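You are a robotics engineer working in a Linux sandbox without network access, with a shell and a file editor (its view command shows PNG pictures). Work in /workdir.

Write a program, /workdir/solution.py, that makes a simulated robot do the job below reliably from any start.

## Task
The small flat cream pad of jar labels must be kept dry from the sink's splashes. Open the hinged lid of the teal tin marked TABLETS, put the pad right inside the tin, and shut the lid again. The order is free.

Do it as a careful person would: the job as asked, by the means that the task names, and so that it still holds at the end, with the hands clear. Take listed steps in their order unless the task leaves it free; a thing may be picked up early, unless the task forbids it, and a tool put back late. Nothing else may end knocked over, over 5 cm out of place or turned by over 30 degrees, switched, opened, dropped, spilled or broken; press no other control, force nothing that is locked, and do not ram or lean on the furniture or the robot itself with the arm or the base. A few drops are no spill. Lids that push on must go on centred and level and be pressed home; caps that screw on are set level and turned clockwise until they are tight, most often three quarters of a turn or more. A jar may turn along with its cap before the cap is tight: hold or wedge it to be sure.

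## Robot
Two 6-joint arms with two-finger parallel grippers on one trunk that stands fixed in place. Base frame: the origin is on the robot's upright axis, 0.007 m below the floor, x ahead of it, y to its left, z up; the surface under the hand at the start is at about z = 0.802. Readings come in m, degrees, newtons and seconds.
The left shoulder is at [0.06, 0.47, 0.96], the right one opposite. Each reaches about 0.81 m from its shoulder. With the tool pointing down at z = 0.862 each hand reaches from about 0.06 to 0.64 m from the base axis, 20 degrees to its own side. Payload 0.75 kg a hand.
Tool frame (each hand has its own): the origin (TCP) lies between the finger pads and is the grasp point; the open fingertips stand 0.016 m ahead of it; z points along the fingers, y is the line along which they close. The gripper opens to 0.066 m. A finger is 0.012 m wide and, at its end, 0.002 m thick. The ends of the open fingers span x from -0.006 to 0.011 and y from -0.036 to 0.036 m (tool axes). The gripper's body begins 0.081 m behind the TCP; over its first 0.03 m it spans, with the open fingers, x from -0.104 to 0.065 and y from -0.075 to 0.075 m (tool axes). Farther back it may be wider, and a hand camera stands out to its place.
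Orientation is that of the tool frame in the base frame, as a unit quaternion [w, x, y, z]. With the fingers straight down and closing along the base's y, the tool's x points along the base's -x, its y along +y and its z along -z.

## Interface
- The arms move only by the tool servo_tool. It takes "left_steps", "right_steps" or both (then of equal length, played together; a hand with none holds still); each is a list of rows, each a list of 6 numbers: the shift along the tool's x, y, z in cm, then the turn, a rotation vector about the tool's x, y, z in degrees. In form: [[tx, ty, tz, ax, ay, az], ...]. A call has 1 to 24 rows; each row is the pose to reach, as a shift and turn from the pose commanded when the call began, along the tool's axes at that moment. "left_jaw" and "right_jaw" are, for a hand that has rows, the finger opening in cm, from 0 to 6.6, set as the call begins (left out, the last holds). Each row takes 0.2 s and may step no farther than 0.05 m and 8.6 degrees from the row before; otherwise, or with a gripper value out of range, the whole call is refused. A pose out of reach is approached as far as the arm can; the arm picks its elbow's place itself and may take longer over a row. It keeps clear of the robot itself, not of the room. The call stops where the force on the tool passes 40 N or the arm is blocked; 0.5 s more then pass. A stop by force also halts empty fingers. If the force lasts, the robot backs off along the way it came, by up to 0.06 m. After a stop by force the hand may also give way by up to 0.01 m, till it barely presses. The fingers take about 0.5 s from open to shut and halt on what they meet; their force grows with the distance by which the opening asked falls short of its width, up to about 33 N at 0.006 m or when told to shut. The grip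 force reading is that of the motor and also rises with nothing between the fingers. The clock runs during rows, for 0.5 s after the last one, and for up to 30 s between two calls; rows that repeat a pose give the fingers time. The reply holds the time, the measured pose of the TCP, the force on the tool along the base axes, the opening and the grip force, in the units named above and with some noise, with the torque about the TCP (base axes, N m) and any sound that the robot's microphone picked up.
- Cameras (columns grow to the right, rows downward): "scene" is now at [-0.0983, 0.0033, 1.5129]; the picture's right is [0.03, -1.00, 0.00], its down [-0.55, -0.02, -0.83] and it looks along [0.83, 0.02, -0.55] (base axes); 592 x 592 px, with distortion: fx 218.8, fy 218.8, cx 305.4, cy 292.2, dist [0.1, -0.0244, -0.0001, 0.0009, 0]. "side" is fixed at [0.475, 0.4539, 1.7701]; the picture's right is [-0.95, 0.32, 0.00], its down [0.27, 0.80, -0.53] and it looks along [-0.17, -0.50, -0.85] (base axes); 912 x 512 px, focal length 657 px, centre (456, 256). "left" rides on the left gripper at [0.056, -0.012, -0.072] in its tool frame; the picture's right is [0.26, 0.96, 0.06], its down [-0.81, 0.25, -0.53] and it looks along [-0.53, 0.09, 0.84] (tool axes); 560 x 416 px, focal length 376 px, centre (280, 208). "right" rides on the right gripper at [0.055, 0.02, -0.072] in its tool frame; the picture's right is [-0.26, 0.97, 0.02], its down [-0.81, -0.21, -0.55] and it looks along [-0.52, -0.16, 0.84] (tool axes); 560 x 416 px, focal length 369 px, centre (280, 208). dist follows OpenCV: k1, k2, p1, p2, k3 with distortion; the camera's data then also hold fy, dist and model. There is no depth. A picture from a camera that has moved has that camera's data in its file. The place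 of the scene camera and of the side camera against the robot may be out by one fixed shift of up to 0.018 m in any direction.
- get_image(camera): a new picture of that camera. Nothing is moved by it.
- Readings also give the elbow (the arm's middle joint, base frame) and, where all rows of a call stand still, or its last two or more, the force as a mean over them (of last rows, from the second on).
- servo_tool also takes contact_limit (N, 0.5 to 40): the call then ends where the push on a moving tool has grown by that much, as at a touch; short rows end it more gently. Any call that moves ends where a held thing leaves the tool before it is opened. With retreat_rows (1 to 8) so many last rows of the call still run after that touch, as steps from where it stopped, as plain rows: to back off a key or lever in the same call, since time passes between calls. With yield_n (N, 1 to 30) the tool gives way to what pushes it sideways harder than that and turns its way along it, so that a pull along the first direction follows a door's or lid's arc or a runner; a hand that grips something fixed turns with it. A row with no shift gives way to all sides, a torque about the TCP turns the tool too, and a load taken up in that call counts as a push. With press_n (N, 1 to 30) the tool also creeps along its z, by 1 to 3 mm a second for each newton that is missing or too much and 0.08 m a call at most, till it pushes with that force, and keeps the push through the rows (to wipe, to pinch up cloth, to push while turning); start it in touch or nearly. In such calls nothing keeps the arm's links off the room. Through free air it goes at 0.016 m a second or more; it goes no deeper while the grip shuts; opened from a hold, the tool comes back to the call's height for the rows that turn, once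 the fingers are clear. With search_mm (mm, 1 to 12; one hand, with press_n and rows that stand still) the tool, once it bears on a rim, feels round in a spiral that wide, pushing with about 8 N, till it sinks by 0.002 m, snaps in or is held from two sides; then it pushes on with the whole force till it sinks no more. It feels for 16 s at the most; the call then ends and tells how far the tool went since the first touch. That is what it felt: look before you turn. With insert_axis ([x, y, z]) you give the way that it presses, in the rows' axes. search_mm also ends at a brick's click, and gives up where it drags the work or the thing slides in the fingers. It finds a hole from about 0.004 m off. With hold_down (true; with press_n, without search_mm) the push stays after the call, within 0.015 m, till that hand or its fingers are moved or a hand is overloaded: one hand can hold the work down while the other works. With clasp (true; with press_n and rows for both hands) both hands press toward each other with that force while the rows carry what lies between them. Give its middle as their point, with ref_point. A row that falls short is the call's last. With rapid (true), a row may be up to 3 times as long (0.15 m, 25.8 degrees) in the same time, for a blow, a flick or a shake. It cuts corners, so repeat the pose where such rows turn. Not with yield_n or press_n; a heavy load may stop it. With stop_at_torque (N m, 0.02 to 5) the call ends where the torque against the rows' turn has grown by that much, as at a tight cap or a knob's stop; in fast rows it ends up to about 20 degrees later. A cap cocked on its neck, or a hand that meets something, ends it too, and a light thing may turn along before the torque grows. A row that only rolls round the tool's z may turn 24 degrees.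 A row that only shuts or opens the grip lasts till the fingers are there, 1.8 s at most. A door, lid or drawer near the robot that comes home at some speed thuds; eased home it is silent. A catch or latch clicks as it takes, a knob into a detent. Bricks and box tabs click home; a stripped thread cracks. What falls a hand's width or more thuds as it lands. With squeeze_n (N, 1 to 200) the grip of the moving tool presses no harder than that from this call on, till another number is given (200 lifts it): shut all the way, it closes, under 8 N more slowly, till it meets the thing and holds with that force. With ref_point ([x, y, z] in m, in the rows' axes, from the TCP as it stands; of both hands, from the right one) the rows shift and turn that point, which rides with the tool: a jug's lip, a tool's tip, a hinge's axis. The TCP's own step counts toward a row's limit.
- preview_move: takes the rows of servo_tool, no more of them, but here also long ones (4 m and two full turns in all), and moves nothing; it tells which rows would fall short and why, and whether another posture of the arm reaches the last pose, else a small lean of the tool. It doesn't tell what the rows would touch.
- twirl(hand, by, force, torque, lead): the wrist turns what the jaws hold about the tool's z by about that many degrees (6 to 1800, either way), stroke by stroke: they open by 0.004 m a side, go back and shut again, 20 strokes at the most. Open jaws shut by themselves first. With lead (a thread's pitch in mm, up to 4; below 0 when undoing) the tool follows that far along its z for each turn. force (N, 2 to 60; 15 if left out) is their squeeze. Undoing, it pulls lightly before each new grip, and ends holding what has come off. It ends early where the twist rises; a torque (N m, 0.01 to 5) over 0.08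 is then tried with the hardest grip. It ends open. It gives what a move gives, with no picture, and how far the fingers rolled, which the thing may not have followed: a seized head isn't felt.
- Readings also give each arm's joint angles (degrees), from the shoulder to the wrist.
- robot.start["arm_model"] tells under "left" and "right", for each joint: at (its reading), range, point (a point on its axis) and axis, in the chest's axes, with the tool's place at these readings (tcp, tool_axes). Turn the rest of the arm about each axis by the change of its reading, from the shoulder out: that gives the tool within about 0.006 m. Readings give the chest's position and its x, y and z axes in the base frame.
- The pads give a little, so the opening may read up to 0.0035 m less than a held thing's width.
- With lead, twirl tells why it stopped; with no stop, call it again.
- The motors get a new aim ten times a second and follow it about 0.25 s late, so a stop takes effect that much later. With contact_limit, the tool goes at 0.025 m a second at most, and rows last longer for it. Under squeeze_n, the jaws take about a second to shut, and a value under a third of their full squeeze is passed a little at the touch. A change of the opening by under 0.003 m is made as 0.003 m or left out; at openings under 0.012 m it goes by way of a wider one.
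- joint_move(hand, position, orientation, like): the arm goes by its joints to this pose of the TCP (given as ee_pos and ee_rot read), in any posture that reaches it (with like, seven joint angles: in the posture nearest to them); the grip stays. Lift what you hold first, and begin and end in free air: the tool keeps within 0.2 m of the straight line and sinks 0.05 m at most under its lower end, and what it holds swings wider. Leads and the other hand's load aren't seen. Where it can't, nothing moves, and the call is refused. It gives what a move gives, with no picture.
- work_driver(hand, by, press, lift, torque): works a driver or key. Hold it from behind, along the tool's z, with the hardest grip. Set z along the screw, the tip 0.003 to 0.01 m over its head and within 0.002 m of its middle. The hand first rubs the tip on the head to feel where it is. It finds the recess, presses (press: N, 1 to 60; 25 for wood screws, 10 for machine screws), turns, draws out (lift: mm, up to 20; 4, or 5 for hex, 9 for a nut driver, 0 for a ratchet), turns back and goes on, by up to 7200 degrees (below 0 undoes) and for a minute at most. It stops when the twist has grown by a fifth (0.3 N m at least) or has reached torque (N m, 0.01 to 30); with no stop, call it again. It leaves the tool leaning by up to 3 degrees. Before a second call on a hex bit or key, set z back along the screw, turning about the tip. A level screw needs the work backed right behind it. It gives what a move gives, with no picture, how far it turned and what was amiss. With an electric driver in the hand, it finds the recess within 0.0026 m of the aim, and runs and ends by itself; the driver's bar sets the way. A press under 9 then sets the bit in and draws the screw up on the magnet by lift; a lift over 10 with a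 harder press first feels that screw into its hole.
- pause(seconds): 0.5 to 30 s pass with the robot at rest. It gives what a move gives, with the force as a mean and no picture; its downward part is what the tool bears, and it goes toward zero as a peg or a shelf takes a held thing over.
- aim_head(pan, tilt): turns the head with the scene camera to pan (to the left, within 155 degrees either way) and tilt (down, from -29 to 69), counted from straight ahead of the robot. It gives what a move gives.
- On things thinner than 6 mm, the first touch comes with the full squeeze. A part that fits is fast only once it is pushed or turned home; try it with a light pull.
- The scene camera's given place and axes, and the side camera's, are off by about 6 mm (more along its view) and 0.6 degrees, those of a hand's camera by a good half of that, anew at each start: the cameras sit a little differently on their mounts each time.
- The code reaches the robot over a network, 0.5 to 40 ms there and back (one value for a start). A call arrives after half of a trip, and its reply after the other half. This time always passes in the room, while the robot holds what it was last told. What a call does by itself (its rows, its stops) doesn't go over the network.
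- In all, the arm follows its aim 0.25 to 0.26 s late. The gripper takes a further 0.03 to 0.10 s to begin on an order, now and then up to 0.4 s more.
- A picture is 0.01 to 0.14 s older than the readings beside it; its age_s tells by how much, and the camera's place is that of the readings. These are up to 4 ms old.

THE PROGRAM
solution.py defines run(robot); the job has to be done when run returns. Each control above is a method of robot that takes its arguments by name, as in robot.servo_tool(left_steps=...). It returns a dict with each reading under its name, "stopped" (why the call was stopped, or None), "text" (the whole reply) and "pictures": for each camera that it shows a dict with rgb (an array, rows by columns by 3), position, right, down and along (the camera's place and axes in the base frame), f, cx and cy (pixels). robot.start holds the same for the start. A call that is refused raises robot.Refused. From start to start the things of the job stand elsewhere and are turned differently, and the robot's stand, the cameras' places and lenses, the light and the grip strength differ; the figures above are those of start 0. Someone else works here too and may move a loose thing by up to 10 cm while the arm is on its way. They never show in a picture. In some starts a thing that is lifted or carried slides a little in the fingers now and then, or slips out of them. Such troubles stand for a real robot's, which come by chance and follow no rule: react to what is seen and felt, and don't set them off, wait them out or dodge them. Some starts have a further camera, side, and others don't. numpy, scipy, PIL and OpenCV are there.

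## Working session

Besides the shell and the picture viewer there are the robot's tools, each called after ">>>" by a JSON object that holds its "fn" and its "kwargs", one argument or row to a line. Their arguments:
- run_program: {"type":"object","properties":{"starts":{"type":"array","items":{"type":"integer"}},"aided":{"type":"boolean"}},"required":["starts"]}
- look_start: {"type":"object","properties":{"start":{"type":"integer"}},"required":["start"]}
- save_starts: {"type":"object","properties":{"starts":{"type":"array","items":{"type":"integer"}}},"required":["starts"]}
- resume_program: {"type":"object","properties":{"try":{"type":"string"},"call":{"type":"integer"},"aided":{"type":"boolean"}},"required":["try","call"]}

Start 0 reads:
time_s: 0.0
left_ee_pos: [0.285, 0.2107, 1.195]
left_ee_rot: [-0.004, 0.001, 1.0, 0.005]
left_force: [0.2, -0.5, -0.4]
left_torque: [0.05, 0.06, 0.0]
left_gripper_width: 0.0659
left_grasp_force: 0.0
left_joint angles: [49.0, 4.0, 0.0, 58.3, 0.1, 118.4, 48.9]
left_elbow: [0.1129, 0.4091, 1.2549]
right_ee_pos: [0.2999, -0.4703, 1.1573]
right_ee_rot: [-0.004, -0.001, 1.0, -0.001]
right_force: [0.1, 0.7, 0.5]
right_torque: [0.04, -0.08, 0.01]
right_gripper_width: 0.0659
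right_grasp_force: 0.0
right_joint angles: [0.0, -19.3, 0.0, 91.0, -0.1, 108.9, -0.2]
right_elbow: [0.017, -0.4701, 1.263]
chest position: [-0.0001, -0.0, 0.9599]
chest axes: [[1.0, 0.0, 0.0], [0.0, 1.0, 0.0], [0.0, 0.0, 1.0]]
head pan, tilt: [1.7, 33.6]
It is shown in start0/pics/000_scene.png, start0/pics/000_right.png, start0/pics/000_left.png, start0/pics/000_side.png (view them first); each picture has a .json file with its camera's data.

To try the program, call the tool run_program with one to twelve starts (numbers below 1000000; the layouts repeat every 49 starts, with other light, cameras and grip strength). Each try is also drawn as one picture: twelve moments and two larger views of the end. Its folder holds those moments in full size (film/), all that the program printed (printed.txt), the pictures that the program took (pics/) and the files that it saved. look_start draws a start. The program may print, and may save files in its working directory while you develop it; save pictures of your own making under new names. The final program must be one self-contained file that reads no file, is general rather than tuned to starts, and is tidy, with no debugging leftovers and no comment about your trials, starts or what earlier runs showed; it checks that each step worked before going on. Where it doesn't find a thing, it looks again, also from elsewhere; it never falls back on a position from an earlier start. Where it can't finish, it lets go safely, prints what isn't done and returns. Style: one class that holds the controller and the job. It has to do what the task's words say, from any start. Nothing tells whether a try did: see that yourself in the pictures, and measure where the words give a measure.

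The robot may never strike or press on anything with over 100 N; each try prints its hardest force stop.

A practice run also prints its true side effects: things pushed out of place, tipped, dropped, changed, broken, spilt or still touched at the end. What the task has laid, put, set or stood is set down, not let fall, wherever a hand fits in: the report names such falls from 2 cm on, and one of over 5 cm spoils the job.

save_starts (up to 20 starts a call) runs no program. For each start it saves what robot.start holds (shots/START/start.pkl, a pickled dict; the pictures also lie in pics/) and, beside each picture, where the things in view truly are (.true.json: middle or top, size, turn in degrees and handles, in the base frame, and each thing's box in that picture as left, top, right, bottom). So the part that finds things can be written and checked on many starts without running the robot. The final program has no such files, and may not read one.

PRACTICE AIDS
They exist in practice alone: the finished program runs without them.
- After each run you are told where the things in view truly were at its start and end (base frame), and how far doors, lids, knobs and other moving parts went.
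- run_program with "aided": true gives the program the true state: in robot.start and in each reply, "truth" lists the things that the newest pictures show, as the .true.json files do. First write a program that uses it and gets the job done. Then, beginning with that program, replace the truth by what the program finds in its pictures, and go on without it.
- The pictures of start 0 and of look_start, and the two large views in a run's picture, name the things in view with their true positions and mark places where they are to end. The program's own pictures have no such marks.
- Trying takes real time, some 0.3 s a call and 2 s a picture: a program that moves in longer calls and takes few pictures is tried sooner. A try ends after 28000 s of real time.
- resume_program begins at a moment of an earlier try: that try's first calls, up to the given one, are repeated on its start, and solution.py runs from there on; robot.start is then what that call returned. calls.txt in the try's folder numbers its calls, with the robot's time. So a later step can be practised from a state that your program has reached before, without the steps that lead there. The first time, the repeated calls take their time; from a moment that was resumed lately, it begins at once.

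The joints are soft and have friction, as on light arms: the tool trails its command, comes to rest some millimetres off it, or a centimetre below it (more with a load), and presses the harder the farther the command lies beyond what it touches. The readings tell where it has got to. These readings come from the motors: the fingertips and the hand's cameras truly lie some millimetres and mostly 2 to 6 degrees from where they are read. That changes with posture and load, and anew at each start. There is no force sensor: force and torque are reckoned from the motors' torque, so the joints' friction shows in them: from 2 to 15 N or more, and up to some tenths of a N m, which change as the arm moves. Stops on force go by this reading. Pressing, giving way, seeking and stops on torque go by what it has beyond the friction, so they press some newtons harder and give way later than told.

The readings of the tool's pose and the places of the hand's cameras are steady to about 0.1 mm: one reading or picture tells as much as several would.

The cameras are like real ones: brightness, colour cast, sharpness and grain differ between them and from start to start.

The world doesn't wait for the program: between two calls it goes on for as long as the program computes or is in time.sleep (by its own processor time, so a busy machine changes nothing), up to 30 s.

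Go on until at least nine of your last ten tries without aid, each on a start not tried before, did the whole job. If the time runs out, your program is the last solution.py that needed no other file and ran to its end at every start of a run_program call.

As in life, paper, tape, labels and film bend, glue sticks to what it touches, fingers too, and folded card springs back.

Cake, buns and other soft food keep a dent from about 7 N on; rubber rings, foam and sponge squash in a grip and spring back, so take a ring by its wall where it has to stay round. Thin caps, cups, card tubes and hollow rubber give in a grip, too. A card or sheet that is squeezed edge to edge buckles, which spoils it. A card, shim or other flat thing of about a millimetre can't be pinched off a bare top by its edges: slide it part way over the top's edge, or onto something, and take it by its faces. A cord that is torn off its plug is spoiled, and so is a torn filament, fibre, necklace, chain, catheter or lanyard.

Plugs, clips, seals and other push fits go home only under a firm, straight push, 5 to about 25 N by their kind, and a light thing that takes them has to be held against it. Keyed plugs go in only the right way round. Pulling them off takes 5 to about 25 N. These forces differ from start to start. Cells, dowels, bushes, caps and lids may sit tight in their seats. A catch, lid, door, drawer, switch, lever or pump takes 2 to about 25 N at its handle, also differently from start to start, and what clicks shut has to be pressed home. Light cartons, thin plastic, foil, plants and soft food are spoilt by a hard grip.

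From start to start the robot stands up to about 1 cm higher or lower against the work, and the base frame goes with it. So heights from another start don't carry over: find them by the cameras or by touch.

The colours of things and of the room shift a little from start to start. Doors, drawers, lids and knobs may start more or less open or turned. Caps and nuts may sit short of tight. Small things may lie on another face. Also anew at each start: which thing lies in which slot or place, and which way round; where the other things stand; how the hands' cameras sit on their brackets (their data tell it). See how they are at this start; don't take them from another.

```bash
cd /workdir; ls -laR . | head -60; cat start0/pics/*.json; nproc; free -g; python3 -c "import cv2, scipy, numpy; print(cv2.__version__, scipy.__version__, numpy.__version__)"; pip list 2>/dev/null
```

```text
.:
total 16
drwxr-xr-x  4 agent agent 4096 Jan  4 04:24 .
drwxr-xr-x 22 root  root  4096 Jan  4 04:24 ..
drwxr-xr-x  2 agent agent 4096 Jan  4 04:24 pics
drwxr-xr-x  3 agent agent 4096 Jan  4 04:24 start0

./pics:
total 8
drwxr-xr-x 2 agent agent 4096 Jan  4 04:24 .
drwxr-xr-x 4 agent agent 4096 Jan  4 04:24 ..

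./start0:
total 12
drwxr-xr-x 3 agent agent 4096 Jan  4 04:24 .
drwxr-xr-x 4 agent agent 4096 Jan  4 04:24 ..
drwxr-xr-x 2 agent agent 4096 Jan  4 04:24 pics

./start0/pics:
total 1736
drwxr-xr-x 2 agent agent   4096 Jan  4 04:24 .
drwxr-xr-x 3 agent agent   4096 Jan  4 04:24 ..
-rw-r--r-- 1 agent agent    197 Jan  1  1970 000_left.json
-rw-r--r-- 1 agent agent 346641 Jan  1  1970 000_left.png
-rw-r--r-- 1 agent agent    199 Jan  1  1970 000_right.json
-rw-r--r-- 1 agent agent 282520 Jan  1  1970 000_right.png
-rw-r--r-- 1 agent agent    275 Jan  1  1970 000_scene.json
-rw-r--r-- 1 agent agent 480603 Jan  1  1970 000_scene.png
-rw-r--r-- 1 agent agent    195 Jan  1  1970 000_side.json
-rw-r--r-- 1 agent agent 635065 Jan  1  1970 000_side.png
{"position": [0.2305, 0.1988, 1.2664], "right": [-0.2581, 0.9648, -0.0503], "down": [0.8125, 0.245, 0.529], "along": [0.5227, 0.0956, -0.8471], "f": 376.4, "cx": 280.0, "cy": 208.0, "age_s": 0.052}{"position": [0.2464, -0.4487, 1.2302], "right": [0.2568, 0.9662, -0.0246], "down": [0.8159, -0.203, 0.5413], "along": [0.518, -0.1591, -0.8404], "f": 369.0, "cx": 280.0, "cy": 208.0, "age_s": 0.051}{"position": [-0.0983, 0.0033, 1.5129], "right": [0.0297, -0.9996, 0.0], "down": [-0.5526, -0.0164, -0.8333], "along": [0.8329, 0.0248, -0.5528], "f": 218.8, "cx": 305.4, "cy": 292.2, "fy": 218.8, "dist": [0.1, -0.0244, -0.0001, 0.0009, 0], "model": "radial", "age_s": 0.038}{"position": [0.475, 0.4539, 1.7701], "right": [-0.9485, 0.3169, 0.0], "down": [0.2687, 0.8042, -0.5301], "along": [-0.168, -0.5028, -0.8479], "f": 657.4, "cx": 456.0, "cy": 256.0, "age_s": 0.05}2
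               total        used        free      shared  buff/cache   available
Mem:               3           0           3           0           0           3
Swap:              0           0           0
4.12.0 1.16.1 2.3.5
```

View /workdir/start0/pics/000_scene.png

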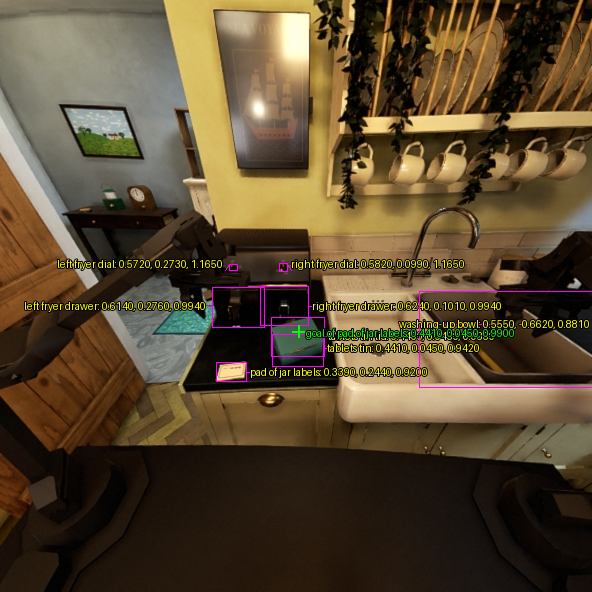

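View /workdir/start0/pics/000_right.png

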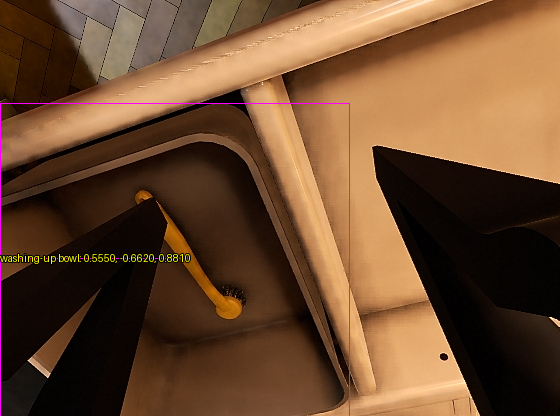

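View /workdir/start0/pics/000_left.png

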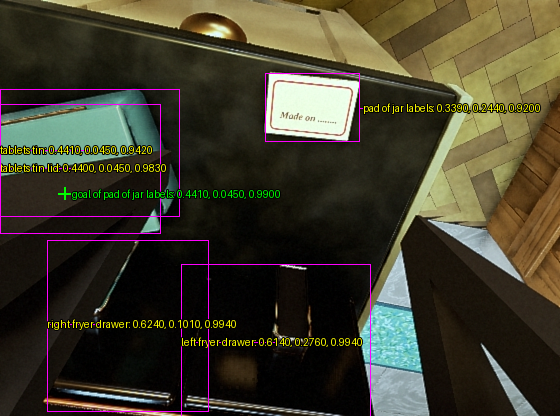

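View /workdir/start0/pics/000_side.png

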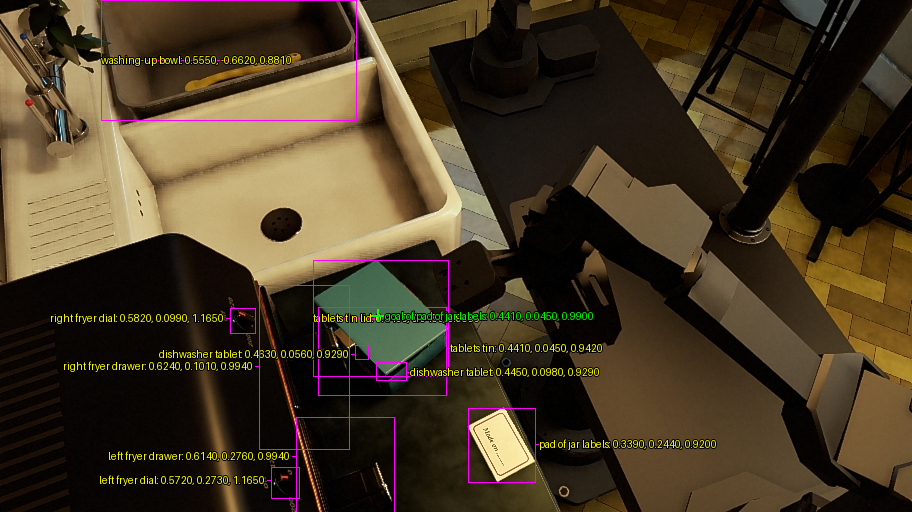

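>>> {"fn": "save_starts", "kwargs": {
  "starts": [0,1,2,3,4,5,6,7,8,9,10,11,12,13,14,15,16,17,18,19]
}}

```text
shots/0: start.pkl, pics/000_scene.true.json, pics/000_right.true.json, pics/000_left.true.json, pics/000_side.true.json
shots/1: start.pkl, pics/000_scene.true.json, pics/000_right.true.json, pics/000_left.true.json, pics/000_side.true.json
shots/2: start.pkl, pics/000_scene.true.json, pics/000_right.true.json, pics/000_left.true.json, pics/000_side.true.json
shots/3: start.pkl, pics/000_scene.true.json, pics/000_right.true.json, pics/000_left.true.json, pics/000_side.true.json
shots/4: start.pkl, pics/000_scene.true.json, pics/000_right.true.json, pics/000_left.true.json, pics/000_side.true.json
shots/5: start.pkl, pics/000_scene.true.json, pics/000_right.true.json, pics/000_left.true.json, pics/000_side.true.json
shots/6: start.pkl, pics/000_scene.true.json, pics/000_right.true.json, pics/000_left.true.json, pics/000_side.true.json
shots/7: start.pkl, pics/000_scene.true.json, pics/000_right.true.json, pics/000_left.true.json, pics/000_side.true.json
shots/8: start.pkl, pics/000_scene.true.json, pics/000_right.true.json, pics/000_left.true.json, pics/000_side.true.json
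shots/9: start.pkl, pics/000_scene.true.json, pics/000_right.true.json, pics/000_left.true.json, pics/000_side.true.json
shots/10: start.pkl, pics/000_scene.true.json, pics/000_right.true.json, pics/000_left.true.json, pics/000_side.true.json
shots/11: start.pkl, pics/000_scene.true.json, pics/000_right.true.json, pics/000_left.true.json, pics/000_side.true.json
shots/12: start.pkl, pics/000_scene.true.json, pics/000_right.true.json, pics/000_left.true.json, pics/000_side.true.json
shots/13: start.pkl, pics/000_scene.true.json, pics/000_right.true.json, pics/000_left.true.json, pics/000_side.true.json
shots/14: start.pkl, pics/000_scene.true.json, pics/000_right.true.json, pics/000_left.true.json, pics/000_side.true.json
shots/15: start.pkl, pics/000_scene.true.json, pics/000_right.true.json, pics/000_left.true.json, pics/000_side.true.json
shots/16: start.pkl, pics/000_scene.true.json, pics/000_right.true.json, pics/000_left.true.json, pics/000_side.true.json
shots/17: start.pkl, pics/000_scene.true.json, pics/000_right.true.json, pics/000_left.true.json, pics/000_side.true.json
shots/18: start.pkl, pics/000_scene.true.json, pics/000_right.true.json, pics/000_left.true.json, pics/000_side.true.json
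shots/19: start.pkl, pics/000_scene.true.json, pics/000_right.true.json, pics/000_left.true.json, pics/000_side.true.json
```

```bash
cd /workdir; ls shots/0 shots/0/pics; cat shots/0/pics/000_side.true.json; echo; python3 -c "
import pickle
d=pickle.load(open('shots/0/start.pkl','rb'))
for k,v in d.items():
    if k=='pictures':
        for c,p in v.items(): print(c,{a:(b if a!='rgb' else b.shape) for a,b in p.items()})
    else: print(k,repr(v))
"
```

```text
shots/0:
pics
start.pkl

shots/0/pics:
000_left.json
000_left.png
000_left.true.json
000_right.json
000_right.png
000_right.true.json
000_scene.json
000_scene.png
000_scene.true.json
000_side.json
000_side.png
000_side.true.json
{"time_s": 0.0, "things": [{"name": "tablets tin lid", "centre": [0.44, 0.045, 0.983], "handles": [[0.495, 0.07, 0.996]], "moves": "turns", "axis": [0.43, -0.9, 0.0], "pivot": [0.39, 0.021, 0.968], "now": 12.1, "shut_open": [0.0, 100.0], "box": [313, 260, 448, 376]}, {"name": "pad of jar labels", "centre": [0.339, 0.244, 0.92], "size": [0.08, 0.055, 0.006], "yaw": 99.0, "tilt": 0, "foot_top_z": [0.917, 0.923], "box": [468, 408, 535, 482]}, {"name": "tablets tin", "centre": [0.441, 0.045, 0.942], "size": [0.15, 0.11, 0.05], "yaw": 115.0, "tilt": 0, "foot_top_z": [0.917, 0.967], "box": [318, 307, 446, 395]}, {"name": "left fryer dial", "centre": [0.572, 0.273, 1.165], "handles": [[0.568, 0.273, 1.166]], "moves": "turns", "axis": [0.92, 0.06, -0.39], "pivot": [0.576, 0.274, 1.163], "now": 0.0, "shut_open": [0.0, 240.0], "box": [271, 467, 299, 498]}, {"name": "right fryer dial", "centre": [0.582, 0.099, 1.165], "handles": [[0.579, 0.098, 1.166]], "moves": "turns", "axis": [0.92, 0.06, -0.39], "pivot": [0.587, 0.099, 1.163], "now": 0.0, "shut_open": [0.0, 240.0], "box": [230, 308, 255, 333]},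 {"name": "dishwasher tablet", "centre": [0.445, 0.098, 0.929], "size": [0.036, 0.026, 0.015], "yaw": -153.0, "tilt": 0, "foot_top_z": [0.921, 0.936], "box": [376, 362, 406, 380]}, {"name": "dishwasher tablet", "centre": [0.463, 0.056, 0.929], "size": [0.036, 0.026, 0.015], "yaw": -150.0, "tilt": 0, "foot_top_z": [0.921, 0.936], "box": [355, 345, 368, 359]}, {"name": "left fryer drawer", "centre": [0.614, 0.276, 0.994], "handles": [[0.502, 0.269, 1.007]], "moves": "slides", "axis": [-1.0, -0.06, 0.0], "now": 0.0, "shut_open": [0.0, 0.2], "box": [296, 417, 394, 512]}, {"name": "right fryer drawer", "centre": [0.624, 0.101, 0.994], "handles": [[0.513, 0.094, 1.007]], "moves": "slides", "axis": [-1.0, -0.06, 0.0], "now": 0.0, "shut_open": [0.0, 0.2], "box": [259, 285, 349, 449]}, {"name": "washing-up bowl", "centre": [0.555, -0.662, 0.881], "size": [0.335, 0.42, 0.158], "yaw": -86.0, "tilt": 0, "foot_top_z": [0.802, 0.96], "box": [101, 0, 356, 120]}]}
stopped None
text 'time_s: 0.0\nleft_ee_pos: [0.285, 0.2107, 1.195]\nleft_ee_rot: [-0.004, 0.001, 1.0, 0.005]\nleft_force: [0.2, -0.5, -0.4]\nleft_torque: [0.05, 0.06, 0.0]\nleft_gripper_width: 0.0659\nleft_grasp_force: 0.0\nleft_joint angles: [49.0, 4.0, 0.0, 58.3, 0.1, 118.4, 48.9]\nleft_elbow: [0.1129, 0.4091, 1.2549]\nright_ee_pos: [0.2999, -0.4703, 1.1573]\nright_ee_rot: [-0.004, -0.001, 1.0, -0.001]\nright_force: [0.1, 0.7, 0.5]\nright_torque: [0.04, -0.08, 0.01]\nright_gripper_width: 0.0659\nright_grasp_force: 0.0\nright_joint angles: [0.0, -19.3, 0.0, 91.0, -0.1, 108.9, -0.2]\nright_elbow: [0.017, -0.4701, 1.263]\nchest position: [-0.0001, -0.0, 0.9599]\nchest axes: [[1.0, 0.0, 0.0], [0.0, 1.0, 0.0], [0.0, 0.0, 1.0]]\nhead pan, tilt: [1.7, 33.6]'
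time_s 0.0
left_ee_pos [0.285, 0.2107, 1.195]
left_ee_rot [-0.004, 0.001, 1.0, 0.005]
left_force [0.2, -0.5, -0.4]
left_torque [0.05, 0.06, 0.0]
left_gripper_width 0.0659
left_grasp_force 0.0
left_joint angles [49.0, 4.0, 0.0, 58.3, 0.1, 118.4, 48.9]
left_elbow [0.1129, 0.4091, 1.2549]
right_ee_pos [0.2999, -0.4703, 1.1573]
right_ee_rot [-0.004, -0.001, 1.0, -0.001]
right_force [0.1, 0.7, 0.5]
right_torque [0.04, -0.08, 0.01]
right_gripper_width 0.0659
right_grasp_force 0.0
right_joint angles [0.0, -19.3, 0.0, 91.0, -0.1, 108.9, -0.2]
right_elbow [0.017, -0.4701, 1.263]
chest position [-0.0001, -0.0, 0.9599]
chest axes [[1.0, 0.0, 0.0], [0.0, 1.0, 0.0], [0.0, 0.0, 1.0]]
head pan, tilt [1.7, 33.6]
scene {'position': array([-0.0983,  0.0033,  1.5129]), 'right': array([ 0.0297, -0.9996,  0.    ]), 'down': array([-0.5526, -0.0164, -0.8333]), 'along': array([ 0.8329,  0.0248, -0.5528]), 'f': 218.8, 'cx': 305.4, 'cy': 292.2, 'fy': 218.8, 'dist': array([ 0.1   , -0.0244, -0.0001,  0.0009,  0.    ]), 'model': 'radial', 'age_s': 0.038, 'rgb': (592, 592, 3)}
right {'position': array([ 0.2464, -0.4487,  1.2302]), 'right': array([ 0.2568,  0.9662, -0.0246]), 'down': array([ 0.8159, -0.203 ,  0.5413]), 'along': array([ 0.518 , -0.1591, -0.8404]), 'f': 369.0, 'cx': 280.0, 'cy': 208.0, 'age_s': 0.051, 'rgb': (416, 560, 3)}
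left {'position': array([0.2305, 0.1988, 1.2664]), 'right': array([-0.2581,  0.9648, -0.0503]), 'down': array([0.8125, 0.245 , 0.529 ]), 'along': array([ 0.5227,  0.0956, -0.8471]), 'f': 376.4, 'cx': 280.0, 'cy': 208.0, 'age_s': 0.052, 'rgb': (416, 560, 3)}
side {'position': array([0.475 , 0.4539, 1.7701]), 'right': array([-0.9485,  0.3169,  0.    ]), 'down': array([ 0.2687,  0.8042, -0.5301]), 'along': array([-0.168 , -0.5028, -0.8479]), 'f': 657.4, 'cx': 456.0, 'cy': 256.0, 'age_s': 0.05, 'rgb': (512, 912, 3)}
arm_model {'left': {'at': [48.99, 3.99, 0.0, 58.28, 0.11, 118.45, 48.93], 'range': [[-175.0, 175.0], [-104.0, 70.0], [0.0, 0.0], [2.0, 178.0], [-175.0, 175.0], [-105.0, 126.0], [-175.0, 175.0]], 'point': [[0.06, 0.47, -0.048], [0.06, 0.47, 0.0], [0.06, 0.47, 0.0], [0.1127, 0.4094, 0.2951], [0.2288, 0.2759, 0.3882], [0.2869, 0.2091, 0.4348], [0.2859, 0.2099, 0.33]], 'axis': [[0.0, 0.0, -1.0], [0.7546, 0.6562, 0.0], [0.0, 0.0, 0.0], [0.7546, 0.6562, 0.0], [-0.5808, 0.6679, -0.4654], [0.7552, 0.6555, -0.0016], [0.0093, -0.0083, 0.9999]], 'slides': [False, False, False, False, False, False, False], 'tcp': [0.2851, 0.2107, 0.235], 'tool_axes': [[-1.0, 0.0011, 0.0086], [0.0012, 1.0, 0.0083], [-0.0085, 0.0083, -0.9999]]}, 'right': {'at': [-0.03, -19.29, 0.0, 90.98, -0.1, 108.9, -0.2], 'range': [[-175.0, 175.0], [-104.0, 70.0], [0.0, 0.0], [2.0, 178.0], [-175.0, 175.0], [-105.0, 126.0], [-175.0, 175.0]], 'point': [[0.06, -0.47, -0.0481], [0.06, -0.47, 0.0], [0.06, -0.47, 0.0], [0.0171, -0.47, 0.3028], [0.207, -0.4701, 0.3657], [0.3019, -0.4701, 0.3971], [0.3008, -0.4703, 0.2923]], 'axis': [[0.0, 0.0, 1.0], [0.0005, 1.0, 0.0], [0.0, 0.0, 0.0], [0.0005, 1.0, 0.0], [0.9494, -0.0004, 0.3141], [0.001, 1.0, -0.0017], [-0.0104, -0.0017, -0.9999]], 'slides': [False, False, False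, False, False, False, False], 'tcp': [0.2999, -0.4704, 0.1973], 'tool_axes': [[-1.0, -0.0017, 0.0096], [-0.0017, 1.0, -0.0016], [-0.0096, -0.0017, -1.0]]}}
```

>>> {"fn": "save_starts", "kwargs": {
  "starts": [20,21,22,23,24,25,26,27,28,29]
}}

```text
shots/20: start.pkl, pics/000_scene.true.json, pics/000_right.true.json, pics/000_left.true.json, pics/000_side.true.json
shots/21: start.pkl, pics/000_scene.true.json, pics/000_right.true.json, pics/000_left.true.json, pics/000_side.true.json
shots/22: start.pkl, pics/000_scene.true.json, pics/000_right.true.json, pics/000_left.true.json, pics/000_side.true.json
shots/23: start.pkl, pics/000_scene.true.json, pics/000_right.true.json, pics/000_left.true.json, pics/000_side.true.json
shots/24: start.pkl, pics/000_scene.true.json, pics/000_right.true.json, pics/000_left.true.json, pics/000_side.true.json
shots/25: start.pkl, pics/000_scene.true.json, pics/000_right.true.json, pics/000_left.true.json, pics/000_side.true.json
shots/26: start.pkl, pics/000_scene.true.json, pics/000_right.true.json, pics/000_left.true.json, pics/000_side.true.json
shots/27: start.pkl, pics/000_scene.true.json, pics/000_right.true.json, pics/000_left.true.json, pics/000_side.true.json
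shots/28: start.pkl, pics/000_scene.true.json, pics/000_right.true.json, pics/000_left.true.json, pics/000_side.true.json
shots/29: start.pkl, pics/000_scene.true.json, pics/000_right.true.json, pics/000_left.true.json, pics/000_side.true.json
```

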